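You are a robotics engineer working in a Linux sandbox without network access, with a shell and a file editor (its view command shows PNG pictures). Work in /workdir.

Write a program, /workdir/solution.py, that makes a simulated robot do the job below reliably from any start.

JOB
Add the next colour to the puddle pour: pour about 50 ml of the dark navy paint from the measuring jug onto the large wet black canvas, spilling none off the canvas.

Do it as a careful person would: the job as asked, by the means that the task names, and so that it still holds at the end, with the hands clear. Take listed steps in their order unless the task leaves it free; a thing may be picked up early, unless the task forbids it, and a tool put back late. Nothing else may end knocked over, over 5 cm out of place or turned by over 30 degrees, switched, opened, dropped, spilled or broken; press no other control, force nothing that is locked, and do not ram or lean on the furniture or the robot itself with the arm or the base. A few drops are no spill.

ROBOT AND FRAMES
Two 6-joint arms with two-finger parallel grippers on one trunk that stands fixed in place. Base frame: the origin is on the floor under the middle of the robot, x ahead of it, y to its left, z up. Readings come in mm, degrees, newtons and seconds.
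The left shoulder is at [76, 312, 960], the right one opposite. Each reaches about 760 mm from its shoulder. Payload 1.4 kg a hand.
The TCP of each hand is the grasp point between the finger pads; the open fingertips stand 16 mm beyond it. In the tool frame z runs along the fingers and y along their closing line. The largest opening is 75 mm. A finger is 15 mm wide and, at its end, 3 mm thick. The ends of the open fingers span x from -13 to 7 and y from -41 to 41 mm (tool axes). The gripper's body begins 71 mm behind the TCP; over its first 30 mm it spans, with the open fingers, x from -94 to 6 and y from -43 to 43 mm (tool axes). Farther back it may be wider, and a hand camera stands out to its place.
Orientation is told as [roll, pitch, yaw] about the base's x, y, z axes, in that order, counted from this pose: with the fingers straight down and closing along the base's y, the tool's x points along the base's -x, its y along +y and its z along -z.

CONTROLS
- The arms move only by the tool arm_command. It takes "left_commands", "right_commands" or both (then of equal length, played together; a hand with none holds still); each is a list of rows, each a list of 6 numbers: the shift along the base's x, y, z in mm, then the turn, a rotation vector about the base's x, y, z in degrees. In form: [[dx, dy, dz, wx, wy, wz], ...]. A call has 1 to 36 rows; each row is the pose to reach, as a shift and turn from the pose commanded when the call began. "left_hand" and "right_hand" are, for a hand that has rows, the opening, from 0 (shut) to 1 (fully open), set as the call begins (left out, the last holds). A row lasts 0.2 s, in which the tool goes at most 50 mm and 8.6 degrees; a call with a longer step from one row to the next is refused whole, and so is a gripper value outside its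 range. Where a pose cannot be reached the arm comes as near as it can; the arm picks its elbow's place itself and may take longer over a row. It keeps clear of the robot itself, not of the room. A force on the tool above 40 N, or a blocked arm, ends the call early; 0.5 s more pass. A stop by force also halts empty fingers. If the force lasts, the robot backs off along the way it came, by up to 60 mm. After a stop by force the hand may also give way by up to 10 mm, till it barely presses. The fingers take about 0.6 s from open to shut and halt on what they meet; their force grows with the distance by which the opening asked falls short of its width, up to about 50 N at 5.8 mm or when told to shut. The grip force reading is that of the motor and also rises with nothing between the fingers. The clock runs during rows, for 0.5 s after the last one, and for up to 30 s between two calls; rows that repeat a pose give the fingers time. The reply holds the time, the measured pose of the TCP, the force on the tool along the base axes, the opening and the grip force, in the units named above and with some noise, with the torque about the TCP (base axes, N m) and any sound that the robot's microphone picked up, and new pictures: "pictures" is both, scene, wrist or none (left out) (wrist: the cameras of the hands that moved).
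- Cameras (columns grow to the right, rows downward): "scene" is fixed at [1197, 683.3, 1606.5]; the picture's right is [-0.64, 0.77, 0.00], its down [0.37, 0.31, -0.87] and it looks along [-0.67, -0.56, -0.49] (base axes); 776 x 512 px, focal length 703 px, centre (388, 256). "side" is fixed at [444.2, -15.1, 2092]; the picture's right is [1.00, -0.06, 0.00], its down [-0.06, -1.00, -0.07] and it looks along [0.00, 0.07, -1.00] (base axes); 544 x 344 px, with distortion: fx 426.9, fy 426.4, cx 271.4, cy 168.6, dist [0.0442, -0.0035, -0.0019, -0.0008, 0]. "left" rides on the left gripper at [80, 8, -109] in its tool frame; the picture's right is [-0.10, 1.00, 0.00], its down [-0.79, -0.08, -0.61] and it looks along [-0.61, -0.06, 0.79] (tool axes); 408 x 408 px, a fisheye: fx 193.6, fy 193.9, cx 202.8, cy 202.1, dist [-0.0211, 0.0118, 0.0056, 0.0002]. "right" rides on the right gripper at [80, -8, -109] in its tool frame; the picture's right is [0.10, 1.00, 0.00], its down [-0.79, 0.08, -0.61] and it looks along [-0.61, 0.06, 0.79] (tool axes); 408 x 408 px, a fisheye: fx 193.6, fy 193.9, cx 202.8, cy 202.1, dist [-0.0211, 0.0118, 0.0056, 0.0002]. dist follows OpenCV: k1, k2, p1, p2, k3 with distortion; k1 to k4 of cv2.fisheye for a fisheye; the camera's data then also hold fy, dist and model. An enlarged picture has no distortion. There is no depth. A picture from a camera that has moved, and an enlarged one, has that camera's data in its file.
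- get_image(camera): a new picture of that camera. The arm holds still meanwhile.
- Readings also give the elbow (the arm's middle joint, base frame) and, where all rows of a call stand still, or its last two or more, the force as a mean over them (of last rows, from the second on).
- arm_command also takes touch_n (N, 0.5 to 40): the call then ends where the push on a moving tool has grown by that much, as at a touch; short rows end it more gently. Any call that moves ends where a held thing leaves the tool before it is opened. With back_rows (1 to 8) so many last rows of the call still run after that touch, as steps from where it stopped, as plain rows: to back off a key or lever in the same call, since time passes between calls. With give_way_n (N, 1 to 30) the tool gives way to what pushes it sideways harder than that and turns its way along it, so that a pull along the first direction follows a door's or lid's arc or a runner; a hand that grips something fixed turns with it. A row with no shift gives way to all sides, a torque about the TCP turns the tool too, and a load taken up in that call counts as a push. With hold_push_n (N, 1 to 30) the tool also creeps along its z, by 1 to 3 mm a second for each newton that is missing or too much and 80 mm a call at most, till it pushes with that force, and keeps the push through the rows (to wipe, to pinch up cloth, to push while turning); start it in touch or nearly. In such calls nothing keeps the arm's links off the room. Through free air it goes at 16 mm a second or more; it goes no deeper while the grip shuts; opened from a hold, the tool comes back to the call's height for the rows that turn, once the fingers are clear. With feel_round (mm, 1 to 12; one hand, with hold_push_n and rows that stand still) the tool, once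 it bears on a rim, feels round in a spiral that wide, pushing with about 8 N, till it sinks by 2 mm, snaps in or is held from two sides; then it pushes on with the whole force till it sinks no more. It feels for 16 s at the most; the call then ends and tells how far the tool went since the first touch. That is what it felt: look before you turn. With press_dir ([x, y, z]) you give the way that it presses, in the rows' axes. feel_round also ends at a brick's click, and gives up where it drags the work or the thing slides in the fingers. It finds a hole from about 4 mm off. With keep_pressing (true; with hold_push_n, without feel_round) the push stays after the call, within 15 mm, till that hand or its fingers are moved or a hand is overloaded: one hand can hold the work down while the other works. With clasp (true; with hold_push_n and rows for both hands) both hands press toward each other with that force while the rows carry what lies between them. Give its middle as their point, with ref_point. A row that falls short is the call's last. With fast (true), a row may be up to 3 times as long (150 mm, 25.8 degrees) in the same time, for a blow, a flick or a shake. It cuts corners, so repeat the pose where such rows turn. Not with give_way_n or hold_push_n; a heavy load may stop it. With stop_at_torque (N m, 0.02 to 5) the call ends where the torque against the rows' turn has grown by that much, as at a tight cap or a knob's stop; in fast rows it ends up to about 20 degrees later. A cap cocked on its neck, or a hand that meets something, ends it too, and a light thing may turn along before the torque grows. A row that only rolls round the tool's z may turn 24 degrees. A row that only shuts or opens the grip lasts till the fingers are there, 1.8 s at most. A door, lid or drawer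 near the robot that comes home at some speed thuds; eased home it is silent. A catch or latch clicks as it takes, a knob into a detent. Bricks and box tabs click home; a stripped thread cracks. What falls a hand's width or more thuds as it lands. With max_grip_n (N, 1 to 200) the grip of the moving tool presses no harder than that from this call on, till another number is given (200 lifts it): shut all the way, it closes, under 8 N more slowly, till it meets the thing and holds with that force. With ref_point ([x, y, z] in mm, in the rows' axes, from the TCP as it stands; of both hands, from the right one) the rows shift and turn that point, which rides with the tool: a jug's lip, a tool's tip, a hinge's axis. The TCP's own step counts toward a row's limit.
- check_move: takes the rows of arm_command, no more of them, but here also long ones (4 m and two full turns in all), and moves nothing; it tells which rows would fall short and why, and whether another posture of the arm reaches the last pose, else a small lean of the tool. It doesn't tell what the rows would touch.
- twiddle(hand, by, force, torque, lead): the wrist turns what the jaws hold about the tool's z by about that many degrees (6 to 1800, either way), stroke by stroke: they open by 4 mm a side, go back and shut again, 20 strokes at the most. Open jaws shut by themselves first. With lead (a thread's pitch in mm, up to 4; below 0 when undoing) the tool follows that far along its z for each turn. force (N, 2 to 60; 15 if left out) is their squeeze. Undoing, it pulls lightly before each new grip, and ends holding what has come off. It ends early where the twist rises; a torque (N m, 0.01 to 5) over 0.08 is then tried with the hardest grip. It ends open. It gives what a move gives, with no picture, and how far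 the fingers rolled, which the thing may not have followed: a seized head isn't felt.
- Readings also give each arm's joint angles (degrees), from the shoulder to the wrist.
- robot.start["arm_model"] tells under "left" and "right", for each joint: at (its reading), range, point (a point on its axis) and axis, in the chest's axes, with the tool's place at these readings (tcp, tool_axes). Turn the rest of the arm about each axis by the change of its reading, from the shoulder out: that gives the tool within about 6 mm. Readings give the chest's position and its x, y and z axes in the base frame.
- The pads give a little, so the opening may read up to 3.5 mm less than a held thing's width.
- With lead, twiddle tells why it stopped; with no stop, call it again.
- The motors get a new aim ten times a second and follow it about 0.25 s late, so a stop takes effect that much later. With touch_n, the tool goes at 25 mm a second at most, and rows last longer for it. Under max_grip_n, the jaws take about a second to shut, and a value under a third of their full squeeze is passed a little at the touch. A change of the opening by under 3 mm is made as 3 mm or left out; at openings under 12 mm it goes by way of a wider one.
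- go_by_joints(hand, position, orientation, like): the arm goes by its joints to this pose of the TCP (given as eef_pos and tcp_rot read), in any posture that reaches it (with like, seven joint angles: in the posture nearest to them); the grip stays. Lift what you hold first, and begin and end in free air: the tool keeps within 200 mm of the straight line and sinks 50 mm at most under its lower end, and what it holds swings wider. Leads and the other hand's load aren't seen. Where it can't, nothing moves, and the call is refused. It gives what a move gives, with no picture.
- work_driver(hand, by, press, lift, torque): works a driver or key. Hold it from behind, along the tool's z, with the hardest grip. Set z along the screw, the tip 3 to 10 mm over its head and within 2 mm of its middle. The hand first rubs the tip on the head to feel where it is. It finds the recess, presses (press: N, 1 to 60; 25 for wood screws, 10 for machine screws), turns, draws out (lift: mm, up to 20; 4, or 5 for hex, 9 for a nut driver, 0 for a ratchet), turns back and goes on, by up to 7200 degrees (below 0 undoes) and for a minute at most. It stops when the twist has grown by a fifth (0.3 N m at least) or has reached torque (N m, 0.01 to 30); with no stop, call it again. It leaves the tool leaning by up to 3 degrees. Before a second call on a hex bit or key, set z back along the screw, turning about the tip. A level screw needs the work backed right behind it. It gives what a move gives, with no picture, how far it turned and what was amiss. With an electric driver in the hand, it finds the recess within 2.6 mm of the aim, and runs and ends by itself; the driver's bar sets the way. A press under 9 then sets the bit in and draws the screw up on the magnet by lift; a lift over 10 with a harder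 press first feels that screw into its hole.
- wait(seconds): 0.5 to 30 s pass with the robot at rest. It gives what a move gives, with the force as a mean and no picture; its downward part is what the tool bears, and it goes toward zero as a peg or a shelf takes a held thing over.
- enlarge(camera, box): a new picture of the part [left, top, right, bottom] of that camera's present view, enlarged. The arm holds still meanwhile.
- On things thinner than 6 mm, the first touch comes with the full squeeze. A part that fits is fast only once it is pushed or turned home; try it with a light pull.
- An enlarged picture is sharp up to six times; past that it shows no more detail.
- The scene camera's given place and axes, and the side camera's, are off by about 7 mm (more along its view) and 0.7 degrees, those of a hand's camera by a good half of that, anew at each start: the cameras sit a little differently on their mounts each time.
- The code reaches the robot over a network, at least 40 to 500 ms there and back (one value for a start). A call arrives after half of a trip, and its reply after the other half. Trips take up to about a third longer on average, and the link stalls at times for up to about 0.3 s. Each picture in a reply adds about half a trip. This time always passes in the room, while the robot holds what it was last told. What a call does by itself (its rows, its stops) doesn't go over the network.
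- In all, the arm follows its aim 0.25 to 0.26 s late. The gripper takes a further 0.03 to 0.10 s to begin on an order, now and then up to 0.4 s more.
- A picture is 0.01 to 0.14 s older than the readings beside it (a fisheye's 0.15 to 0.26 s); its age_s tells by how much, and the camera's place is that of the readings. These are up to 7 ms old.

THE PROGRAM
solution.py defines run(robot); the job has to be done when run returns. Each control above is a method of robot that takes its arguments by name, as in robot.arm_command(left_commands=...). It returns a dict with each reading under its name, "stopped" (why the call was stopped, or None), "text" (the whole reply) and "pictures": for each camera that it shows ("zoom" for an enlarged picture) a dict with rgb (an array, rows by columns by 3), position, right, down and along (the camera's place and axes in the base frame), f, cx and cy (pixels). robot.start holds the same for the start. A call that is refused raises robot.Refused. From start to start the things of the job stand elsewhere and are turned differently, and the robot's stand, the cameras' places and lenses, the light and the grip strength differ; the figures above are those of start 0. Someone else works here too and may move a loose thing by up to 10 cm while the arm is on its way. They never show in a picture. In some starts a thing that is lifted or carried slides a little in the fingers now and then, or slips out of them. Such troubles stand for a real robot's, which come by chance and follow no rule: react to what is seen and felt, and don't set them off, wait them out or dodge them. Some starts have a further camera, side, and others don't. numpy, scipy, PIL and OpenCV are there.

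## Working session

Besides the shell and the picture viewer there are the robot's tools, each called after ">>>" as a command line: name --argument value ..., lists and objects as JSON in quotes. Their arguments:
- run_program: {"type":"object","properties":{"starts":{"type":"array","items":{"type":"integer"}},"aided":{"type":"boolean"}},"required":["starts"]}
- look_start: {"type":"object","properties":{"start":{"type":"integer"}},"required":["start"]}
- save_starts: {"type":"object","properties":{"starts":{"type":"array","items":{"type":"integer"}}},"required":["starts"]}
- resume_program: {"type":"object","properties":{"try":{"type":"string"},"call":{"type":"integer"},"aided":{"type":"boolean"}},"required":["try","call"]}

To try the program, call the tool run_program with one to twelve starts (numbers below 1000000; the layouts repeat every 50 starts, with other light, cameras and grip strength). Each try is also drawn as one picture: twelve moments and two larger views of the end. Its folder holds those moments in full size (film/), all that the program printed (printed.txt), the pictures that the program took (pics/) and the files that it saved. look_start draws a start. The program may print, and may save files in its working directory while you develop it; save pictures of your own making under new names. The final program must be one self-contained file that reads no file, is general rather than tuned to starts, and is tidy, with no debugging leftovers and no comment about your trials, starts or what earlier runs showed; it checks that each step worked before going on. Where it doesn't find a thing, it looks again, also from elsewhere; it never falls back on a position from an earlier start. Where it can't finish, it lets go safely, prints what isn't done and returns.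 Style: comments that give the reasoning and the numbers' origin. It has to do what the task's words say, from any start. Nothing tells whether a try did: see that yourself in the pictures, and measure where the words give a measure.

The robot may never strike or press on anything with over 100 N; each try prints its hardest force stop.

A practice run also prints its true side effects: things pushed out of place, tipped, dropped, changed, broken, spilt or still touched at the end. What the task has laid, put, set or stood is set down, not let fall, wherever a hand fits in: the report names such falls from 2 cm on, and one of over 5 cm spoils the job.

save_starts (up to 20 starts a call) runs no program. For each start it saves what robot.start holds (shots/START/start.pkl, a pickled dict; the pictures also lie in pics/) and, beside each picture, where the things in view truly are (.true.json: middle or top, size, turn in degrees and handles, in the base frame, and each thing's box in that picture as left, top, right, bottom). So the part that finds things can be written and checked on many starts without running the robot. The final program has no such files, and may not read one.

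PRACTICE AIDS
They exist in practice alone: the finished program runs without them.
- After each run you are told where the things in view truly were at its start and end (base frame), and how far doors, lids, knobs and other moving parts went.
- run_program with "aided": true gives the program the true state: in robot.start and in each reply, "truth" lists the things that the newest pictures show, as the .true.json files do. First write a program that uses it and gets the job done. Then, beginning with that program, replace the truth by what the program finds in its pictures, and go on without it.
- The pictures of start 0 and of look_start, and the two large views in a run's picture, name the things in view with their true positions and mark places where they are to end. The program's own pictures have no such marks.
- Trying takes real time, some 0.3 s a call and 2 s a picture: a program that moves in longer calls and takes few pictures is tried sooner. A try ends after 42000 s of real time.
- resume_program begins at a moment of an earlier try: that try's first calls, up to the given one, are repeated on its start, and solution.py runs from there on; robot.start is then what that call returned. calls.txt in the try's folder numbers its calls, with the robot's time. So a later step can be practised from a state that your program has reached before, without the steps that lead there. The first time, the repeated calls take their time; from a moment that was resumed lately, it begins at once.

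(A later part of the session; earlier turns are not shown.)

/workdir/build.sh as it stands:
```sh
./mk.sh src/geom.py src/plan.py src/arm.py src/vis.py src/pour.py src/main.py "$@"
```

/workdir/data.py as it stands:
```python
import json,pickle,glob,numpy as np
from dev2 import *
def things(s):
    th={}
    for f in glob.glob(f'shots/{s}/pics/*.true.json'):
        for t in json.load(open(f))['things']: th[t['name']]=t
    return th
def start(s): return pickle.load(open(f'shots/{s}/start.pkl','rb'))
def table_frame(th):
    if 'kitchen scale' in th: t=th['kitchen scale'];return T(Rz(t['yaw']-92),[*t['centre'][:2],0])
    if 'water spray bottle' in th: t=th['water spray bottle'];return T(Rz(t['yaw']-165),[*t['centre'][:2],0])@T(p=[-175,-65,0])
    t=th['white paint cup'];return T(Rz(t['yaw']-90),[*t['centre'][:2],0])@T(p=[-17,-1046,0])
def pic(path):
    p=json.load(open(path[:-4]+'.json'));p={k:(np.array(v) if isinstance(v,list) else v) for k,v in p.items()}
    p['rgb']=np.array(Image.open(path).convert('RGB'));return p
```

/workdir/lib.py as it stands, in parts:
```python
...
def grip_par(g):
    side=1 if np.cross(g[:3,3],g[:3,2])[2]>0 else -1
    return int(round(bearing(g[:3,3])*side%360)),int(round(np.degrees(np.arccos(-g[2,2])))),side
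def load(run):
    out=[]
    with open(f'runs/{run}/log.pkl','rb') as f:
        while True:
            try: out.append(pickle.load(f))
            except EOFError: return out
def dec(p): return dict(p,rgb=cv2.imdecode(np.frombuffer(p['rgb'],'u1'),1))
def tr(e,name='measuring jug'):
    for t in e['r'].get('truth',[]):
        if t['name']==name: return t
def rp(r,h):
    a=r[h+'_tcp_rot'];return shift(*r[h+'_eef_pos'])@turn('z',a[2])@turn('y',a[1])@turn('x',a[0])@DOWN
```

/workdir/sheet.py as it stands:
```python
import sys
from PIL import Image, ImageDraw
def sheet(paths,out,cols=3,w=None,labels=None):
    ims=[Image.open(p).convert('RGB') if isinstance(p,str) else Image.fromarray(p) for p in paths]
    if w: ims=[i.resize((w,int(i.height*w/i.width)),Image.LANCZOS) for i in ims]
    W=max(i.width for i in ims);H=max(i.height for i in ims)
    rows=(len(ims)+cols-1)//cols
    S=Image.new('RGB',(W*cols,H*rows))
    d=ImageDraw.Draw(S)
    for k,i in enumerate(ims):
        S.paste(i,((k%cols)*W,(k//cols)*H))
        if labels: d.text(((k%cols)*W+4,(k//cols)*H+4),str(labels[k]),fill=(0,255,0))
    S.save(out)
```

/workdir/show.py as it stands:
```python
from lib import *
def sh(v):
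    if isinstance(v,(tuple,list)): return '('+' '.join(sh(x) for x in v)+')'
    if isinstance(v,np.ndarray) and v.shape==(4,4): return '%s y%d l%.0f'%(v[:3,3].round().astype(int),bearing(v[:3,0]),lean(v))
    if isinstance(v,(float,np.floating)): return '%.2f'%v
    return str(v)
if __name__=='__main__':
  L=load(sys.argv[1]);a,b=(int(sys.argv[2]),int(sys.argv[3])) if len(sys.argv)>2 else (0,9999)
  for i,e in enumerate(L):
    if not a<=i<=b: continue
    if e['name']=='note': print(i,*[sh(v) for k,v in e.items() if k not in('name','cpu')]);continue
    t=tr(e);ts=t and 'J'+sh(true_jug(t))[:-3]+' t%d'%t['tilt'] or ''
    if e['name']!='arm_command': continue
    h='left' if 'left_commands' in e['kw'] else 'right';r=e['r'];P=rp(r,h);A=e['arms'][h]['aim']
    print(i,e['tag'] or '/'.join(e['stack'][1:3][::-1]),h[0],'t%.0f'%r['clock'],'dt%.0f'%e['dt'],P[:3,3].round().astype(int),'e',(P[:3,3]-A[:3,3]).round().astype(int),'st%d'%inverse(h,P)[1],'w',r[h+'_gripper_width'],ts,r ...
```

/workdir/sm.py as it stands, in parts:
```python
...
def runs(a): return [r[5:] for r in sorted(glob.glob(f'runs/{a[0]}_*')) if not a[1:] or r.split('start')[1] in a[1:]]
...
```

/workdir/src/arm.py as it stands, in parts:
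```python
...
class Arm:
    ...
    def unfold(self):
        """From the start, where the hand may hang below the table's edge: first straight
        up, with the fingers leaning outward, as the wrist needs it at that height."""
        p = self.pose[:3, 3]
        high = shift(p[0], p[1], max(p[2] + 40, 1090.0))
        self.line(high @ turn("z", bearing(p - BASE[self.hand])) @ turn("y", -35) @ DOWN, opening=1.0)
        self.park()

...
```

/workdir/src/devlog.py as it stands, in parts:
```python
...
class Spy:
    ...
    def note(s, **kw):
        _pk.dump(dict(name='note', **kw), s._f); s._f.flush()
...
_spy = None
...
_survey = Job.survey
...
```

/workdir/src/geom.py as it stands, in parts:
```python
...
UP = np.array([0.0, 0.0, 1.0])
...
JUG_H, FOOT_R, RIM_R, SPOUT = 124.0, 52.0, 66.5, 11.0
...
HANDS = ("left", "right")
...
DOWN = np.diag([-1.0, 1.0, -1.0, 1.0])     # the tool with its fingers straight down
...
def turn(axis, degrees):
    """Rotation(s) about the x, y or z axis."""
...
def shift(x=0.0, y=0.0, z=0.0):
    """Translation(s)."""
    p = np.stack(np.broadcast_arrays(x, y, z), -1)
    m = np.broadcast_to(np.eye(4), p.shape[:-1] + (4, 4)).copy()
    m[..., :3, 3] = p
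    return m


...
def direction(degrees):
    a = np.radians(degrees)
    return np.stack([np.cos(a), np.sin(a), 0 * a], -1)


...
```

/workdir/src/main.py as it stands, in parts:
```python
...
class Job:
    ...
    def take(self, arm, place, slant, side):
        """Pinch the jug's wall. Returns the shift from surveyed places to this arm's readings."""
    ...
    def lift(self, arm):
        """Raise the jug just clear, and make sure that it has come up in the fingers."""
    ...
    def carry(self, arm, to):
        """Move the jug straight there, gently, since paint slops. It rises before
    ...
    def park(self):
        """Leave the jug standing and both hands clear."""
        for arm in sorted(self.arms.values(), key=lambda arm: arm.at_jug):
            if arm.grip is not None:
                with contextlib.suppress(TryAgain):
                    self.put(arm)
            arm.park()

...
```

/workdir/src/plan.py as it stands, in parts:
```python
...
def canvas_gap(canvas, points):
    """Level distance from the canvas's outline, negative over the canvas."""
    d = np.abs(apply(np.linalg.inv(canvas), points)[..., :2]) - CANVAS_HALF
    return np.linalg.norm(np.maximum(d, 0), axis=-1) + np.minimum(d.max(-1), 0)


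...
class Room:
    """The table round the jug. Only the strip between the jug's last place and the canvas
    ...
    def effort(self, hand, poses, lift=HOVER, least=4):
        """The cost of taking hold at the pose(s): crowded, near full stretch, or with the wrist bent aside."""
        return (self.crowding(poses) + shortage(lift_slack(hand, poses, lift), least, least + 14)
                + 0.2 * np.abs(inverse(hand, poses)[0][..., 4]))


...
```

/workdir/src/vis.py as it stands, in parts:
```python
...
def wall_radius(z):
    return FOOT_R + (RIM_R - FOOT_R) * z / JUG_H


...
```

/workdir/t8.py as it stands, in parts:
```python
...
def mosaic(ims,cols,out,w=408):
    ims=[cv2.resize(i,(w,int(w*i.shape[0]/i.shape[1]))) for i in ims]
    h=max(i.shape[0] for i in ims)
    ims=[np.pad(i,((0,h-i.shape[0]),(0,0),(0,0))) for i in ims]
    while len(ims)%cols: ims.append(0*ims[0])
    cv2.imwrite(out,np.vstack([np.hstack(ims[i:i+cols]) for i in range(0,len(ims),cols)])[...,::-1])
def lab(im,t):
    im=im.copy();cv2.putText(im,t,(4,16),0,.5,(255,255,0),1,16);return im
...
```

View /workdir/runs/022_start0/film.png

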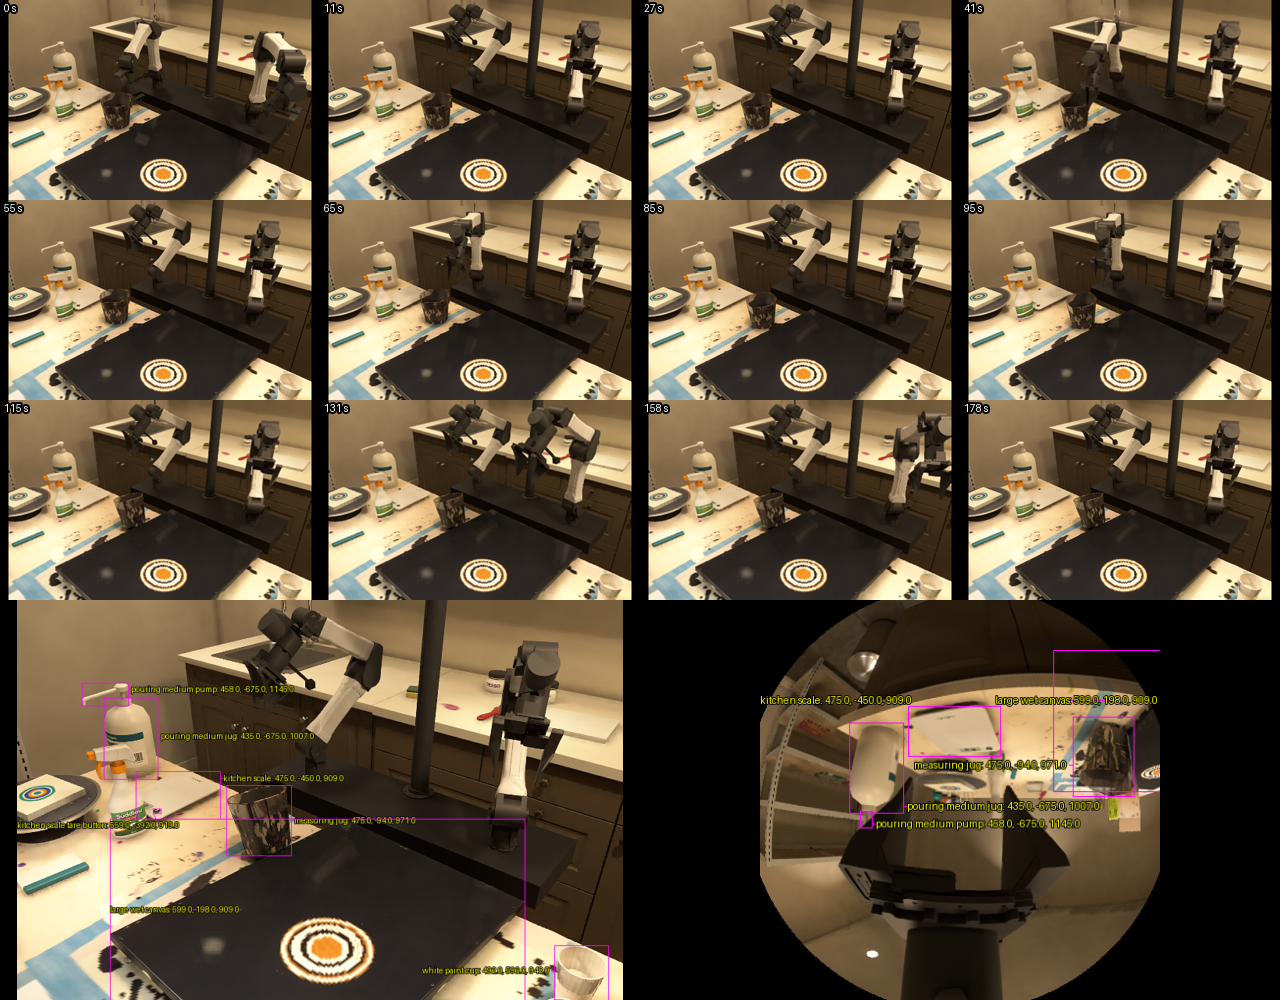

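```bash
cd /workdir && python show.py 022_start0 52 200 | grep -v "find_rings\|find_canvas\|reach_out\|swing" | cut -c1-200; python - <<'E'
from lib import *
L=load('022_start0')
for i in(31,32,33,55,56,57,58,59):
    e=L[i]
    if e['name']=='arm_command': print(i,e['r']['right_grip_force'],e['r']['right_gripper_width'],e['arms']['right']['grip'] is not None and grip_par(e['arms']['right']['grip']))
print(L[33]['r']['text'][:900])
L=load('021_start0')
for i,e in enumerate(L[:130]):
    if e['name']=='arm_command':
        h='left' if 'left_commands' in e['kw'] else 'right'
        if e['r'][h+'_gripper_width']<14: print(i,h,e['stack'][1:3],e['r']['clock'],e['r'][h+'_grip_force'],e['r'][h+'_gripper_width'],tr(e) and (tr(e)['tilt'],tr(e)['foot_top_z'][0]))
E
```

```text
53 x r t67 dt2 [ 485 -115 1069] e [-4 -1  0] st88 w 37.7 J[ 499 -177  900] y6 t0  
54 x r t69 dt2 [ 488 -114 1008] e [-1  1  0] st126 w 37.7 J[ 499 -177  900] y6 t0  
55 x r t71 dt40 [ 492 -118 1011] e [ 3 -3  3] st126 w 6.3 J[ 518 -176  897] y18 t3  
56 x r t74 dt7 [ 487 -116 1037] e [-2 -1 -6] st107 w 5.9 J[ 511 -170  919] y19 t3  
57 x r t76 dt25 [ 501 -112 1101] e [ 27 271  22] st79 w 0.0 J[ 505 -127  900] y20 t0 stopped in row 6 (right hand): the held thing left the tool; the commanded pose is now the measured one 
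58 x r t77 dt2 [ 501 -112 1101] e [0 0 0] st79 w 34.0 J[ 505 -127  900] y20 t0  
59 x r t79 dt3 [ 501 -113 1164] e [ 0 -1  3] st35 w 34.0 J[ 505 -127  900] y20 t0  
60 x r t85 dt6 [ 214 -357 1121] e [ 0 -1  1] st154 w 74.7 J[ 505 -127  900] y20 t0  
63 find_jug (0.82 [ 488 -124  898] y17 l0 0.06)
69 x r t93 dt6 [ 425  -91 1093] e [-4 -3 -1] st92 w 37.7 J[ 505 -127  900] y20 t0  
71 refind_jug (0.62 [ 516 -114  910] y19 l2)
77 x r t97 dt2 [ 478  -67 1068] e [-4 -2  0] st79 w 37.7 J[ 505 -127  900] y20 t0  
78 x r t100 dt2 [ 482  -66 1007] e [ 0 -1 -1] st115 w 37.7 J[ 505 -127  900] y20 t0  
79 x r t102 dt3 [ 484  -69 1006] e [ 1 -3 -2] st117 w 7.0 J[ 517 -123  897] y29 t3  
80 x r t104 dt4 [ 481  -67 1031] e [-2 -2 -8] st101 w 6.7 J[ 512 -119  916] y31 t3  
81 x r t106 dt38 [ 494  -71 1109] e [ 23 311  31] st71 w 0.0 J[487 -86 879] y34 t18 stopped in row 8 (right hand): the held thing left the tool; the commanded pose is now the measured one 
82 x r t108 dt6 [ 494  -70 1109] e [0 0 0] st71 w 34.0 J[487 -86 879] y34 t18  
83 x r t110 dt3 [ 494  -71 1172] e [-1  0  3] st26 w 34.0 J[487 -86 879] y34 t18  
84 x r t116 dt6 [ 214 -356 1121] e [1 0 1] st155 w 74.7 J[487 -86 879] y34 t18  
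87 find_jug (0.52 [762 328 932] y-129 l4 0.00)
89 find_jug (0.54 [ 422 -129  863] y-168 l7 0.01)
91 find_jug (0.37 [513  43 905] y118 l5 0.00)
98 find_jug (0.53 [722 283 874] y-127 l8 0.02)
100 find_jug (0.56 [ 414 -132  860] y-167 l8 0.02)
102 find_jug (0.37 [492  22 891] y-144 l6 0.01)
103 x l t131 dt6 [ 381  216 1185] e [1 1 2] st42 w 75.1 J[487 -86 879] y34 t18  
106 find_jug (0.49 [699 270 797] y-138 l3 0.00)
108 find_jug (0.45 [ 501 -134  954] y-49 l1 0.01)
110 find_jug (0.44 [ 1056 -1040   950] y103 l6 0.00)
111 x l t141 dt6 [ 213  357 1120] e [-1  1  1] st155 w 75.1 J[487 -86 879] y34 t18  
112 x r t145 dt4 [ 379 -214 1184] e [-1  1  1] st42 w 74.7 J[487 -86 879] y34 t18  
115 find_jug (0.46 [528 -50 878] y-142 l12 0.00)
117 find_jug (0.42 [497 -94 903] y48 l3 0.01)
119 find_jug (0.54 [636 227 858] y-157 l3 0.00)
120 x r t155 dt6 [ 213 -355 1120] e [-1  1  1] st154 w 74.7 J[487 -86 879] y34 t18  
121 x l t158 dt4 [ 332  490 1184] e [0 0 1] st42 w 75.1 J[487 -86 879] y34 t18  
124 find_jug (0.53 [617 269 809] y-45 l3 0.00)
126 find_jug (0.47 [619 280 948] y-35 l8 0.01)
128 find_jug (0.38 [514 568 861] y43 l14 0.04)
129 x l t166 dt5 [ 215  356 1120] e [2 0 1] st155 w 75.1 J[487 -86 879] y34 t18  
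130 x r t169 dt4 [ 331 -490 1184] e [-1  1  1] st42 w 74.7 J[487 -86 879] y34 t18  
133 find_jug (0.45 [ 550 -520  963] y-22 l7 0.01)
135 find_jug (0.38 [ 733 -605  897] y-16 l2 0.01)
137 find_jug (0.37 [ 365 -760  971] y155 l6 0.01)
138 x r t178 dt5 [ 212 -356 1120] e [-2  0  0] st154 w 74.7 J[487 -86 879] y34 t18  
31 50.4 5.5 False
32 49.8 5.2 (252, 47, -1)
33 38.6 0.0 (252, 47, -1)
55 50.2 6.3 False
56 49.8 5.9 (259, 47, -1)
57 38.6 0.0 (259, 47, -1)
58 0.1 34.0 False
59 0.0 34.0 False
clock: 47.3
left_eef_pos: [215.4, 356.9, 1119.8]
left_tcp_rot: [-0.3, -45.3, 20.0]
left_contact_force: [-1.0, 1.0, -0.3]
left_ft_torque: [0.02, -0.07, -0.06]
left_gripper_width: 75.1
left_grip_force: 0.1
left_joint angles: [-20.8, -43.6, 0.0, 105.3, 73.0, 89.2, -0.6]
left_elbow: [-91.1, 242.0, 1150.9]
right_eef_pos: [499.7, -234.8, 1105.9]
right_tcp_rot: [-12.5, -51.8, 25.6]
right_contact_force: [1.3, -1.2, 0.5]
right_ft_torque: [0.0, 0.03, 0.04]
right_gripper_width: 0.0
right_grip_force: 38.6
right_joint angles: [9.3, 3.1, 0.0, 86.5, 37.5, 89.6, -10.0]
right_elbow: [94.0, -294.0, 1224.1]
right joints allow a turn about the tool's z of: [130.0, -110.0]
chest position: [-0.1, 0.0, 960.1]
chest axes: [[1.0, 0.0, 0.0], [0.0, 1.0, 0.0], [0.0, 0.0, 1.0]]
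stopped in row 16 (right hand): the held thing left the tool; the commanded pose is now the measured one
31 right ['hold', 'take'] 44.0 50.3 10.4 (2, 899.0)
32 right ['lift', 'lift'] 46.6 49.5 10.4 (0, 926.0)
33 right ['carry', 'put'] 54.5 50.4 10.0 (3, 927.0)
34 right ['carry', 'put'] 55.5 49.7 10.0 (3, 928.0)
35 right ['line', 'put'] 58.1 50.2 10.0 (2, 897.0)
36 right ['hold', 'put'] 59.9 49.6 10.0 (2, 897.0)
60 left ['hold', 'take'] 90.9 50.1 9.6 (1, 900.0)
61 left ['lift', 'lift'] 93.5 49.6 9.2 (2, 915.0)
62 left ['lift', 'lift'] 95.2 49.9 9.2 (2, 922.0)
63 left ['carry', 'pour'] 102.4 50.1 6.7 (8, 968.0)
68 left ['tip', 'pour'] 114.9 50.2 6.3 (43, 951.0)
74 left ['hold', 'pour'] 116.7 50.1 6.3 (43, 951.0)
75 left ['hold', 'pour'] 117.5 50.0 6.3 (43, 951.0)
82 left ['hold', 'pour'] 118.9 50.3 6.3 (43, 951.0)
83 left ['tip', 'pour'] 126.8 49.9 6.3 (8, 956.0)
85 left ['carry', 'put'] 140.1 49.7 5.9 (11, 905.0)
86 left ['line', 'put'] 142.9 49.6 5.5 (13, 890.0)
87 left ['hold', 'put'] 144.7 49.0 5.5 (13, 890.0)
88 left ['hold', 'put'] 145.7 0.7 9.2 (0, 900.0)
110 left ['hold', 'take'] 175.6 50.2 8.9 (0, 899.0)
111 left ['lift', 'lift'] 178.2 50.2 8.5 (1, 914.0)
112 left ['lift', 'lift'] 179.8 50.2 8.5 (1, 921.0)
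113 left ['carry', 'pour'] 186.9 49.9 8.5 (1, 981.0)
118 left ['tip', 'pour'] 199.4 49.9 8.5 (37, 952.0)
124 left ['hold', 'pour'] 201.2 49.9 8.5 (37, 952.0)
125 left ['hold', 'pour'] 202.0 49.8 8.5 (37, 952.0)
```

```bash
cd /workdir && cat > sl.py <<'E'
# every hold in every run: widths/tilt/foot height by call
from lib import *
for run in [r[5:] for a in sys.argv[1:] for r in sorted(glob.glob('runs/'+a+('' if 'start' in a else '_*')))]:
    try: L=load(run)
    except Exception as x: print(run,'unreadable');continue
    o=None;t=None
    for i,e in enumerate(L):
        if e['name']=='note': continue
        t=tr(e) or t
        if e['name']!='arm_command': continue
        h='left' if 'left_commands' in e['kw'] else 'right';r=e['r'];w=r[h+'_gripper_width']
        if o is None and e['kw'].get(h+'_hand')==0:
            P=rp(r,h);H=h;t0=r['clock'];o=[f'{run[:3]} {run[9:]:>3} [{i}] {h[0]} s{np.degrees(np.arccos(-P[2,2])):.0f} w{w}'];lw=w;z0=P[2,3];zm=0
        elif o and h==H:
            zm=max(zm,r[h+'_eef_pos'][2]-z0)
            if e['kw'].get(h+'_hand',0)>0: print(*o,'| ok %.0fs zmax %.0f'%(r['clock']-t0,zm));o=None
            elif abs(w-lw)>.75 or w<1.5:
                o.append('>%.1f@%.0fs(z%.0f%s%s)'%(w,r['clock']-t0,r[h+'_eef_pos'][2]-z0,' t%d'%t['tilt'] if t else '',' F%.0f'%r[h+'_grip_force'] if r[h+'_grip_force']<30 else ''));lw=w
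                if w<1.5 or 'left the tool' in r['text']: print(*o,'| LOST',(r['stopped'] or '')[8:18]);o=None
    if o: print(*o)
E
python sl.py 016 017 018 019 021 022
```

```text
016   0 [14] r s52 w8.9 | ok 15s zmax 40
016   0 [31] l s59 w7.4 >5.9@19s(z97 t37) >4.1@35s(z86 t9) | ok 41s zmax 97
016  13 [17] l s59 w8.8 | ok 40s zmax 114
016  15 [14] r s59 w6.7 >0.0@2s(z65 t0) | LOST in row 9 (
016  15 [29] r s52 w7.7 >0.0@3s(z73 t0) | LOST in row 9 (
016  15 [44] r s53 w7.0 >0.0@7s(z53 t0) | LOST in row 18 
016  15 [62] l s60 w9.6 | ok 39s zmax 96
016  18 [14] r s45 w5.3 | ok 15s zmax 41
016  18 [28] r s59 w7.8 | ok 41s zmax 125
016  24 [14] r s53 w7.6 | ok 15s zmax 47
016  24 [31] l s65 w10.1 >9.2@4s(z78 t5) | ok 42s zmax 104
016  27 [14] r s65 w11.8 >10.5@4s(z78 t1) | ok 40s zmax 119
016   3 [14] r s53 w9.6 >0.0@8s(z68 t0) | LOST in row 22 
016   3 [32] l s64 w6.9 >6.0@10s(z81 t5) >4.8@24s(z69 t4) >3.6@34s(z87 t6) | ok 39s zmax 118
016  32 [14] r s52 w7.4 | ok 14s zmax 34
016  32 [28] r s58 w8.6 | ok 42s zmax 121
016  42 [14] r s59 w9.4 >8.6@11s(z34 t7) | ok 17s zmax 39
016  42 [31] l s69 w10.5 >9.4@4s(z71 t3) >8.6@11s(z84 t6) >7.4@39s(z86 t7) | ok 45s zmax 120
016  45 [14] r s52 w7.6 | ok 14s zmax 47
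016  45 [31] l s65 w9.8 >0.0@4s(z116 t0) | LOST in row 1 (
016   7 [14] l s63 w9.6 | ok 18s zmax 41
016   7 [28] l s52 w8.1 | ok 50s zmax 110
016   8 [14] r s45 w7.2 | ok 14s zmax 51
016   8 [28] r s45 w5.8 | ok 14s zmax 44
016   8 [45] l s65 w10.8 >9.1@4s(z81 t3) | ok 40s zmax 131
017  10 [7] r s59 w7.2 >8.4@11s(z17 t9 F13) >7.4@15s(z3 t4 F8) | ok 16s zmax 17
017  10 [20] r s46 w7.2 >8.2@11s(z22 t6 F14) | ok 18s zmax 22
017  10 [34] r s59 w9.5 >8.6@12s(z10 t6 F14) | ok 14s zmax 14
017  10 [46] r s66 w10.3 >8.9@8s(z15 t7 F18) >8.0@12s(z6 t5 F19) | ok 13s zmax 15
017  10 [57] r s59 w7.1 | ok 14s zmax 15
017  10 [69] r s45 w6.6 | ok 18s zmax 25
017  10 [83] r s53 w8.2 | ok 14s zmax 19
017  13 [7] r s58 w5.2 >6.3@6s(z18 t4 F28) >7.3@9s(z19 t9 F15) >5.9@13s(z3 t2 F12) | ok 14s zmax 19
017  13 [19] r s45 w6.6 >7.7@11s(z24 t3 F12) >6.6@16s(z4 t1 F5) | ok 17s zmax 24
017  13 [33] r s58 w6.6 >8.0@11s(z18 t7 F14) >6.3@14s(z4 t4 F10) | ok 16s zmax 18
017  13 [46] r s65 w6.6 >7.7@9s(z18 t9 F19) >6.3@12s(z4 t5 F12) | ok 13s zmax 18
017  13 [58] r s58 w4.2 | ok 8s zmax 18
017  13 [67] r s45 w4.9 >5.9@9s(z24 t2 F16) >7.3@11s(z25 t7 F11) >5.6@16s(z1 t0 F9) | ok 17s zmax 25
017  13 [81] r s52 w7.3 | ok 17s zmax 22
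017  15 [7] r s58 w9.1 | ok 16s zmax 29
017  15 [21] r s58 w9.6 >0.0@3s(z63 t0) | LOST in row 8 (
017  15 [26] r s66 w7.4 >6.6@2s(z11 t3) | ok 8s zmax 12
017  18 [7] r s59 w7.8 | ok 13s zmax 17
017  18 [18] r s45 w7.8 >8.7@12s(z23 t6 F10) >7.8@17s(z2 t2 F6) | ok 18s zmax 23
017  18 [32] r s59 w9.6 >8.7@15s(z5 t6 F7) | ok 16s zmax 16
017  18 [45] r s66 w9.6 >8.7@12s(z6 t6 F17) | ok 14s zmax 14
017  18 [56] r s58 w7.4 | ok 13s zmax 18
017  18 [67] r s44 w7.1 >8.1@14s(z26 t5 F9) | ok 18s zmax 26
017  18 [81] r s53 w8.4 >9.3@12s(z18 t8 F11) | ok 16s zmax 18
017  19 [7] r s59 w8.1 >6.5@2s(z13 t3) | ok 11s zmax 14
017  19 [17] r s45 w7.3 >5.9@6s(z6 t5 F28) | ok 9s zmax 17
017  19 [26] r s59 w10.3 >6.5@2s(z11 t4) | ok 9s zmax 11
017  19 [35] r s67 w9.5 >8.4@2s(z8 t3) | ok 9s zmax 9
017  19 [44] r s58 w6.8 | ok 14s zmax 15
017  19 [56] r s45 w6.8 | ok 18s zmax 24
017  19 [70] r s53 w8.1 | ok 14s zmax 16
017   2 [7] r s58 w8.6 | ok 12s zmax 13
017   2 [18] r s45 w7.6 >8.6@11s(z23 t1 F14) | ok 17s zmax 23
017   2 [32] r s59 w9.7 >8.8@2s(z14 t4) >10.3@11s(z15 t7 F14) >8.8@14s(z4 t7 F7) | ok 16s zmax 15
017   2 [45] r s66 w11.3 >9.7@13s(z3 t7 F13) | ok 14s zmax 14
017   2 [57] r s59 w7.8 >6.7@6s(z8 t6 F28) | ok 9s zmax 17
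017   2 [66] r s46 w7.3 | ok 17s zmax 25
017   2 [80] r s53 w9.2 >10.1@9s(z16 t9 F15) >9.2@12s(z8 t5 F16) | ok 14s zmax 16
017  22 [7] r s58 w8.0 | ok 16s zmax 19
017  22 [21] r s45 w8.2 >9.0@12s(z25 t4 F8) | ok 16s zmax 25
017  22 [35] r s59 w9.2 >10.3@10s(z18 t7 F13) >8.8@14s(z4 t5 F10) | ok 15s zmax 18
017  22 [48] r s66 w9.7 >10.5@10s(z19 t10 F11) >9.0@14s(z7 t6 F10) | ok 15s zmax 19
017  22 [61] r s59 w5.7 >6.7@7s(z19 t4 F23) | ok 14s zmax 20
017  22 [74] r s45 w6.5 >7.3@10s(z29 t3 F12) | ok 16s zmax 29
017  22 [88] r s53 w9.2 >7.8@14s(z6 t6 F9) | ok 15s zmax 20
017  32 [7] r s58 w9.0 >8.0@4s(z19 t8) >6.7@8s(z5 t6 F28) | ok 9s zmax 19
017  32 [16] r s45 w8.0 | ok 17s zmax 21
017  32 [30] r s58 w10.6 >9.6@4s(z18 t4) | ok 16s zmax 19
017  32 [43] r s66 w10.2 >9.3@15s(z6 t5 F10) | ok 16s zmax 17
017  32 [56] r s58 w7.7 >6.7@11s(z6 t5 F17) | ok 12s zmax 19
017  32 [67] r s45 w6.7 >7.7@13s(z23 t2 F10) | ok 17s zmax 23
017  32 [81] r s52 w9.9 | ok 17s zmax 19
017  37 [7] r s58 w3.9 | ok 10s zmax 14
017  37 [16] r s45 w5.5 >6.3@9s(z19 t2 F22) | ok 21s zmax 19
017  37 [30] r s59 w5.0 >6.0@9s(z16 t5 F23) >5.2@13s(z2 t2 F20) | ok 15s zmax 16
017  37 [41] r s65 w4.1 | ok 10s zmax 14
017  37 [50] r s58 w2.7 | ok 12s zmax 16
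017  37 [60] r s45 w5.0 >6.0@11s(z23 t3 F17) >8.5@16s(z23 t9 F11) >7.3@18s(z10 t5 F4) >5.5@20s(z4 t0 F3) | LOST in row 3 (
017  37 [73] r s53 w6.0 >7.1@11s(z17 t5 F18) >8.4@16s(z17 t8 F10) >6.4@20s(z2 t0 F6) | ok 22s zmax 17
017  39 [7] r s59 w6.5 >7.8@14s(z19 t7 F12) >6.5@18s(z2 t2 F10) | ok 20s zmax 19
017  39 [20] r s45 w7.5 >8.5@16s(z24 t3 F11) | ok 21s zmax 24
017  39 [34] r s59 w7.5 >8.8@13s(z20 t6 F14) >9.9@15s(z20 t9 F11) >7.1@20s(z3 t2) | ok 21s zmax 20
017  39 [48] r s66 w8.2 >9.2@14s(z19 t10 F12) >7.5@18s(z5 t6 F10) | ok 19s zmax 19
017  39 [61] r s59 w5.4 >6.5@11s(z21 t3 F19) | ok 19s zmax 21
017  39 [74] r s45 w6.8 >8.2@16s(z28 t3 F9) >7.1@20s(z1 t1 F4) | ok 21s zmax 28
017  39 [88] r s53 w8.5 >7.5@20s(z6 t2 F4) | ok 21s zmax 20
017  45 [7] r s59 w5.8 >6.6@7s(z16 t7 F22) | ok 12s zmax 16
017  45 [18] r s45 w8.2 >9.0@11s(z27 t5 F11) | ok 17s zmax 27
017  45 [32] r s59 w7.6 | ok 12s zmax 15
017  45 [43] r s66 w7.6 | ok 8s zmax 10
017  45 [52] r s58 w6.0 >7.0@9s(z18 t9 F14) >6.0@13s(z2 t1 F14) | ok 14s zmax 18
017  45 [64] r s45 w6.4 >7.2@11s(z30 t5 F12) >6.4@16s(z2 t1 F8) | ok 17s zmax 30
017  45 [78] r s52 w9.2 >10.0@11s(z21 t8 F11) >8.6@14s(z5 t4 F9) | ok 16s zmax 21
017  65 [7] r s58 w8.4 | ok 19s zmax 32
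017  65 [21] r s58 w9.3 >10.1@10s(z28 t3 F17) | ok 19s zmax 29
017  65 [35] r s65 w9.3 >7.4@4s(z21 t7) | ok 10s zmax 21
017  65 [44] r s58 w6.1 >7.2@12s(z37 t9 F12) >8.7@14s(z37 t15 F7) >5.3@18s(z6 t2 F8) | ok 19s zmax 37
017  65 [58] r s53 w5.5 >6.5@10s(z21 t7 F19) | ok 16s zmax 21
018   1 [23] r s45 w7.7 | ok 14s zmax 33
018   1 [46] l s59 w10.4 >0.0@9s(z139 t0) | LOST in row 13 
018   1 [65] l s61 w11.2 >2.5@3s(z43 t4)
018  27 [24] r s66 w11.8
019   0 [24] r s57 w9.2 >7.8@12s(z31 t6) | ok 18s zmax 31
019  18 [24] r s44 w6.8 | ok 14s zmax 36
019  18 [47] r s64 w12.7 | ok 93s zmax 141
019   2 [24] r s54 w6.1 | ok 82s zmax 129
019  27 [23] r s66 w11.1 | ok 83s zmax 135
021   0 [31] r s57 w10.4 | ok 17s zmax 37
021   0 [60] l s58 w9.6 >6.7@12s(z86 t8) >5.9@49s(z29 t11) | ok 55s zmax 106
021   0 [110] l s62 w8.9 >7.4@89s(z27 t5) | ok 94s zmax 119
021  29 [31] r s44 w7.1 | ok 14s zmax 36
021  29 [58] r s46 w6.5 | ok 14s zmax 33
021  29 [86] l s61 w11.5 | ok 107s zmax 146
021   3 [34] r s53 w7.2 >3.9@3s(z34 t2) >2.7@9s(z41 t7) | ok 15s zmax 41
021   3 [73] l s61 w9.9 | ok 87s zmax 136
021   7 [31] l s56 w11.1 | ok 18s zmax 37
021   7 [59] l s51 w8.9 | ok 145s zmax 145
022   0 [31] r s46 w5.5 >0.0@6s(z101 t0) | LOST in row 16 
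022   0 [55] r s47 w6.3 >0.0@5s(z90 t0) | LOST in row 6 (
022   0 [79] r s47 w7.0 >0.0@5s(z102 t18) | LOST in row 8 (
022  29 [31] r s41 w7.1 >5.3@8s(z69 t11) | ok 17s zmax 69
022   7 [31] l s64 w8.1 >7.0@16s(z25 t4) | ok 20s zmax 63
```

```bash
cd /workdir
cat > e11.py <<'E'
DEPTH = [25]
def pinch(place, slant, side):
    cos, sin, _ = direction(slant)
    depth = min(DEPTH[0], 71 * cos - 10)
    ahead = (depth / cos - 16) * sin / 2
    return (turn("z", place * side) @ shift(wall_radius(JUG_H - depth) - 3.5, 0, JUG_H - depth) @ turn("z", 90 * side) @ shift(ahead)
            @ turn("x", 6 * side) @ turn("y", -slant) @ DOWN)
def do(self):
    for arm in self.arms.values(): arm.unfold()
    _survey(self); home = self.jug; self.rings_seen = None
    room = Room(home[:3, 3], self.canvas, self.edge)
    if canvas_gap(self.canvas, home[:3, 3]) < 130: home = shift(*-20 * room.along) @ home
    V = [(45, 40), (58, 30), (45, 25), (52, 40), (63, 30), (32, 50), (45, 40), (58, 30)]
    k = int(abs(home[0, 3])) % 3; V = V[k:] + V[:k]
    for slant, depth in V:
        DEPTH[0] = depth; opts = []
        for hand, side, pl in itertools.product(HANDS, (1, -1), 11.25 + 22.5 * np.array([2, 3, 4, 5, 10, 11, 12, 13])):
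            opts.append((float(room.effort(hand, self.jug @ pinch(pl, slant, side), 75, least=6)), hand, (pl, slant, side)))
        c, hand, how = min(opts)
        if not np.isfinite(c): continue
        _spy.note(fn='plan_step', out=(hand, how, False, home), depth=depth); a = self.arms[hand]
        globals()['HOVER'] = 33 + JUG_H - pinch(*how)[2, 3]
        try:
            off = self.take(a, *how); self.stand = off @ self.jug; self.lift(a)
            self.carry(a, shift(z=55) @ self.stand); self.stand = off @ home
            self.carry(a, shift(*(55 * UP + 15 * room.along)) @ self.stand @ turn('z', 20))
            self.carry(a, shift(z=55) @ self.stand)
        except TryAgain: pass
        self.park(); _survey(self); self.rings_seen = None
Job.do = do
E
./build.sh src/devlog.py e11.py
cat > wg.py <<'E'
# scale displays: python wg.py RUN -> v/a.png
from vd import *
from sm import runs
ims=[]
for a in sys.argv[1:]:
  for r in runs([a]):
    P=[dec(e['r']['pictures']['zoom']) for e in load(r) if e.get('tag')=='weigh' and e['name']=='enlarge']
    if P: ims+=[lab(cv2.resize(p['rgb'],(300,300),interpolation=cv2.INTER_AREA),r) for p in P[:int(os.environ.get('K',2))]]
mosaic(ims,4,'v/a.png',300)
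E
K=3 python wg.py 022; python lv.py 022 2>&1 | tail -3;K=3 python wg.py 022
```

```text
022_start0 L0 47.0 [ 0.3 -0. ]  | Not done: the uprigh
022_start29 L0 41.0 [-1.8  0.7]  | Not done: weighed. A
022_start7 L0 54.0 [-4.9  7. ]  | Not done: weighed. A
```

View /workdir/v/a.png

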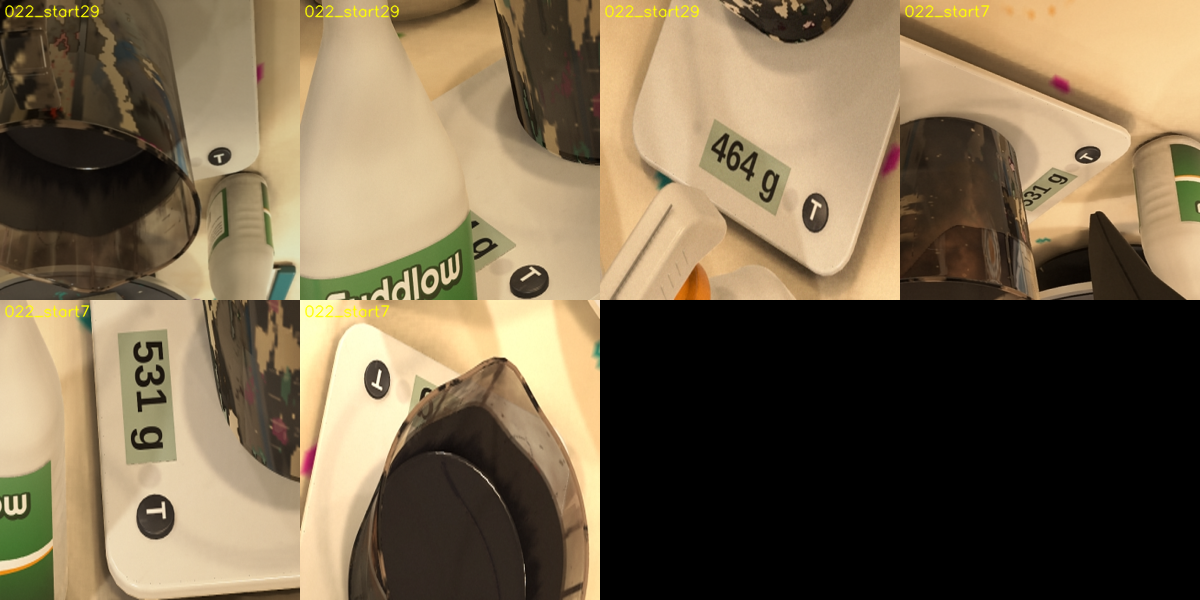

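>>> run_program --starts '[0,15,1,3,19,45]' --aided true

```text
start 0: the program ran to its end; ended at 240 s after 107 calls; force stops 0; side effects: none; picture: runs/023_start0/film.png
truly, at the start (base frame, mm): measuring jug middle [507.0, -144.0, 962.0], turned 2.0 degrees; large wet canvas middle [599.0, 198.0, 909.0], turned -3.0 degrees; kitchen scale middle [475.0, -450.0, 909.0], turned 92.0 degrees; kitchen scale tare button middle [559.0, -392.0, 919.0], slid to -0.0 (shut 0.0, open 2.0); white paint cup middle [492.0, 596.0, 948.0], turned 90.0 degrees; water spray bottle middle [650.0, -385.0, 1012.0], turned 165.0 degrees; magenta paint cup middle [609.0, 616.0, 947.0], turned 90.0 degrees
truly, at the end (base frame, mm): measuring jug middle [523.0, -160.0, 962.0], turned 13.0 degrees; large wet canvas middle [599.0, 198.0, 909.0], turned -3.0 degrees; kitchen scale middle [475.0, -450.0, 909.0], turned 92.0 degrees; kitchen scale tare button middle [559.0, -392.0, 919.0], slid to -0.0 (shut 0.0, open 2.0); pouring medium pump middle [458.0, -675.0, 1145.0], slid to -0.0 (shut 0.0, open 22.0); pouring medium jug middle [435.0, -675.0, 1007.0], turned 90.0 degrees; white paint cup middle [492.0, 596.0, 948.0], turned 90.0 degrees
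truly, parts that move: kitchen scale tare button slides from 0 (shut) to 2 (open) mm: -0 at the start, -0 to -0 on the way, -0 at the end; water spray bottle trigger turns from 0 (shut) to 20 (open) degrees: -0 at the start, -0 to -0 on the way, -0 at the end; pouring medium pump slides from 0 (shut) to 22 (open) mm: -0 at the start, -0 to -0 on the way, -0 at the end
Poured about 0 ml; the jug stands on the table.

start 15: the program ran to its end; ended at 134 s after 58 calls; force stops 0; side effects: none; picture: runs/023_start15/film.png
truly, at the start (base frame, mm): measuring jug middle [677.0, -178.0, 962.0], turned -70.0 degrees; large wet canvas middle [602.0, 241.0, 925.0], turned -90.0 degrees; kitchen scale middle [525.0, -400.0, 909.0], turned 92.0 degrees; kitchen scale tare button middle [609.0, -342.0, 919.0], slid to -0.0 (shut 0.0, open 2.0); white paint cup middle [542.0, 646.0, 948.0], turned 90.0 degrees; pouring medium jug middle [485.0, -625.0, 1007.0], turned 90.0 degrees; water spray bottle middle [700.0, -335.0, 1012.0], turned 165.0 degrees
truly, at the end (base frame, mm): measuring jug middle [674.0, -213.0, 962.0], turned -71.0 degrees; large wet canvas middle [602.0, 241.0, 925.0], turned -90.0 degrees; kitchen scale middle [525.0, -400.0, 909.0], turned 92.0 degrees; pouring medium jug middle [485.0, -625.0, 1007.0], turned 90.0 degrees
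truly, parts that move: kitchen scale tare button slides from 0 (shut) to 2 (open) mm: -0 at the start, -0 to -0 on the way, -0 at the end; water spray bottle trigger turns from 0 (shut) to 20 (open) degrees: -0 at the start, -0 to -0 on the way, -0 at the end; spinner plate turns from 0 (shut) to 360 (open) degrees: -0 at the start, -0 to -0 on the way, -0 at the end; pouring medium pump slides from 0 (shut) to 22 (open) mm: -0 at the start, -0 to -0 on the way, -0 at the end
Poured about 0 ml; the jug stands on the table.

start 1: the program ran to its end; ended at 370 s after 162 calls; force stops 1, the hardest at 40 N; side effects: none; picture: runs/023_start1/film.png
truly, at the start (base frame, mm): measuring jug middle [526.0, -253.0, 962.0], turned 111.0 degrees; large wet canvas middle [752.0, 136.0, 925.0], turned 178.0 degrees; kitchen scale middle [525.0, -500.0, 909.0], turned 92.0 degrees; kitchen scale tare button middle [609.0, -442.0, 919.0], slid to -0.0 (shut 0.0, open 2.0); white paint cup middle [542.0, 546.0, 948.0], turned 90.0 degrees; water spray bottle middle [700.0, -435.0, 1012.0], turned 165.0 degrees; magenta paint cup middle [659.0, 566.0, 947.0], turned 90.0 degrees
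truly, at the end (base frame, mm): measuring jug middle [531.0, -250.0, 962.0], turned 112.0 degrees; large wet canvas middle [752.0, 136.0, 925.0], turned 178.0 degrees; kitchen scale middle [525.0, -500.0, 909.0], turned 92.0 degrees; white paint cup middle [542.0, 546.0, 948.0], turned 90.0 degrees
truly, parts that move: kitchen scale tare button slides from 0 (shut) to 2 (open) mm: -0 at the start, -0 to -0 on the way, -0 at the end; water spray bottle trigger turns from 0 (shut) to 20 (open) degrees: -0 at the start, -0 to -0 on the way, -0 at the end; pouring medium pump slides from 0 (shut) to 22 (open) mm: -0 at the start, -0 to -0 on the way, -0 at the end; spinner plate turns from 0 (shut) to 360 (open) degrees: -0 at the start, -0 to -0 on the way, -0 at the end
Poured about 0 ml; the jug stands on the table.

start 3: the program ran to its end; ended at 246 s after 109 calls; force stops 0; side effects: none; picture: runs/023_start3/film.png
truly, at the start (base frame, mm): measuring jug middle [590.0, -112.0, 962.0], turned -39.0 degrees; large wet canvas middle [773.0, 253.0, 925.0], turned 1.0 degrees; kitchen scale middle [525.0, -450.0, 909.0], turned 92.0 degrees; kitchen scale tare button middle [609.0, -392.0, 919.0], slid to -0.0 (shut 0.0, open 2.0); white paint cup middle [542.0, 596.0, 948.0], turned 90.0 degrees; water spray bottle middle [700.0, -385.0, 1012.0], turned 165.0 degrees; pouring medium jug middle [485.0, -675.0, 1007.0], turned 90.0 degrees
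truly, at the end (base frame, mm): measuring jug middle [608.0, -141.0, 962.0], turned -56.0 degrees; large wet canvas middle [773.0, 253.0, 925.0], turned 1.0 degrees; kitchen scale middle [525.0, -450.0, 909.0], turned 92.0 degrees; kitchen scale tare button middle [609.0, -392.0, 919.0], slid to -0.0 (shut 0.0, open 2.0); pouring medium jug middle [485.0, -675.0, 1007.0], turned 90.0 degrees; pouring medium pump middle [508.0, -675.0, 1145.0], slid to -0.0 (shut 0.0, open 22.0); white paint cup middle [542.0, 596.0, 948.0], turned 90.0 degrees
truly, parts that move: kitchen scale tare button slides from 0 (shut) to 2 (open) mm: -0 at the start, -0 to -0 on the way, -0 at the end; pouring medium pump slides from 0 (shut) to 22 (open) mm: -0 at the start, -0 to -0 on the way, -0 at the end; water spray bottle trigger turns from 0 (shut) to 20 (open) degrees: -0 at the start, -0 to -0 on the way, -0 at the end; spinner plate turns from 0 (shut) to 360 (open) degrees: -0 at the start, -0 to -0 on the way, -0 at the end
Poured about 0 ml; the jug stands on the table.

start 19: the program ran to its end; ended at 394 s after 166 calls; force stops 0; side effects: none; picture: runs/023_start19/film.png
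truly, at the start (base frame, mm): measuring jug middle [431.0, -198.0, 962.0], turned -27.0 degrees; large wet canvas middle [700.0, 209.0, 925.0], turned -6.0 degrees; kitchen scale middle [475.0, -450.0, 909.0], turned 92.0 degrees; kitchen scale tare button middle [559.0, -392.0, 919.0], slid to -0.0 (shut 0.0, open 2.0); white paint cup middle [492.0, 596.0, 948.0], turned 90.0 degrees; pouring medium jug middle [435.0, -675.0, 1007.0], turned 90.0 degrees; water spray bottle middle [650.0, -385.0, 1012.0], turned 165.0 degrees; magenta paint cup middle [609.0, 616.0, 947.0], turned 90.0 degrees; magenta-dipped stirring stick middle [614.0, 633.0, 971.0], turned 75.0 degrees; pouring medium pump middle [458.0, -675.0, 1145.0], slid to -0.0 (shut 0.0, open 22.0); water spray bottle trigger middle [680.0, -393.0, 1080.0], turned to -0.0 degrees (shut 0.0, open 20.0); copper-dipped stirring stick middle [675.0, 583.0, 901.0], turned -174.0 degrees
truly, at the end (base frame, mm): measuring jug middle [436.0, -202.0, 962.0], turned -33.0 degrees; large wet canvas middle [700.0, 209.0, 925.0], turned -6.0 degrees; kitchen scale middle [475.0, -450.0, 909.0], turned 92.0 degrees; kitchen scale tare button middle [559.0, -392.0, 919.0], slid to -0.0 (shut 0.0, open 2.0); pouring medium pump middle [458.0, -675.0, 1145.0], slid to -0.0 (shut 0.0, open 22.0); pouring medium jug middle [435.0, -675.0, 1007.0], turned 90.0 degrees; white paint cup middle [492.0, 596.0, 948.0], turned 90.0 degrees
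truly, parts that move: kitchen scale tare button slides from 0 (shut) to 2 (open) mm: -0 at the start, -0 to -0 on the way, -0 at the end; pouring medium pump slides from 0 (shut) to 22 (open) mm: -0 at the start, -0 to -0 on the way, -0 at the end; water spray bottle trigger turns from 0 (shut) to 20 (open) degrees: -0 at the start, -0 to -0 on the way, -0 at the end; spinner plate turns from 0 (shut) to 360 (open) degrees: -0 at the start, -0 to -0 on the way, -0 at the end
Poured about 0 ml; the jug stands on the table.

start 45: the program ran to its end; ended at 375 s after 159 calls; force stops 0; side effects: none; picture: runs/023_start45/film.png
truly, at the start (base frame, mm): measuring jug middle [600.0, -239.0, 962.0], turned -66.0 degrees; large wet canvas middle [777.0, 236.0, 925.0], turned 90.0 degrees; kitchen scale middle [625.0, -450.0, 909.0], turned 92.0 degrees; white paint cup middle [642.0, 596.0, 948.0], turned 90.0 degrees; water spray bottle middle [800.0, -385.0, 1012.0], turned 165.0 degrees; pouring medium jug middle [585.0, -675.0, 1007.0], turned 90.0 degrees
truly, at the end (base frame, mm): measuring jug middle [608.0, -247.0, 962.0], turned -66.0 degrees; large wet canvas middle [777.0, 236.0, 925.0], turned 90.0 degrees
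truly, parts that move: water spray bottle trigger turns from 0 (shut) to 20 (open) degrees: -0 at the start, -0 to -0 on the way, -0 at the end; kitchen scale tare button slides from 0 (shut) to 2 (open) mm: -0 at the start, -0 to -0 on the way, -0 at the end; pouring medium pump slides from 0 (shut) to 22 (open) mm: -0 at the start, -0 to -0 on the way, -0 at the end; spinner plate turns from 0 (shut) to 360 (open) degrees: -0 at the start, -0 to -0 on the way, -0 at the end
Poured about 0 ml; the jug stands on the table.
```

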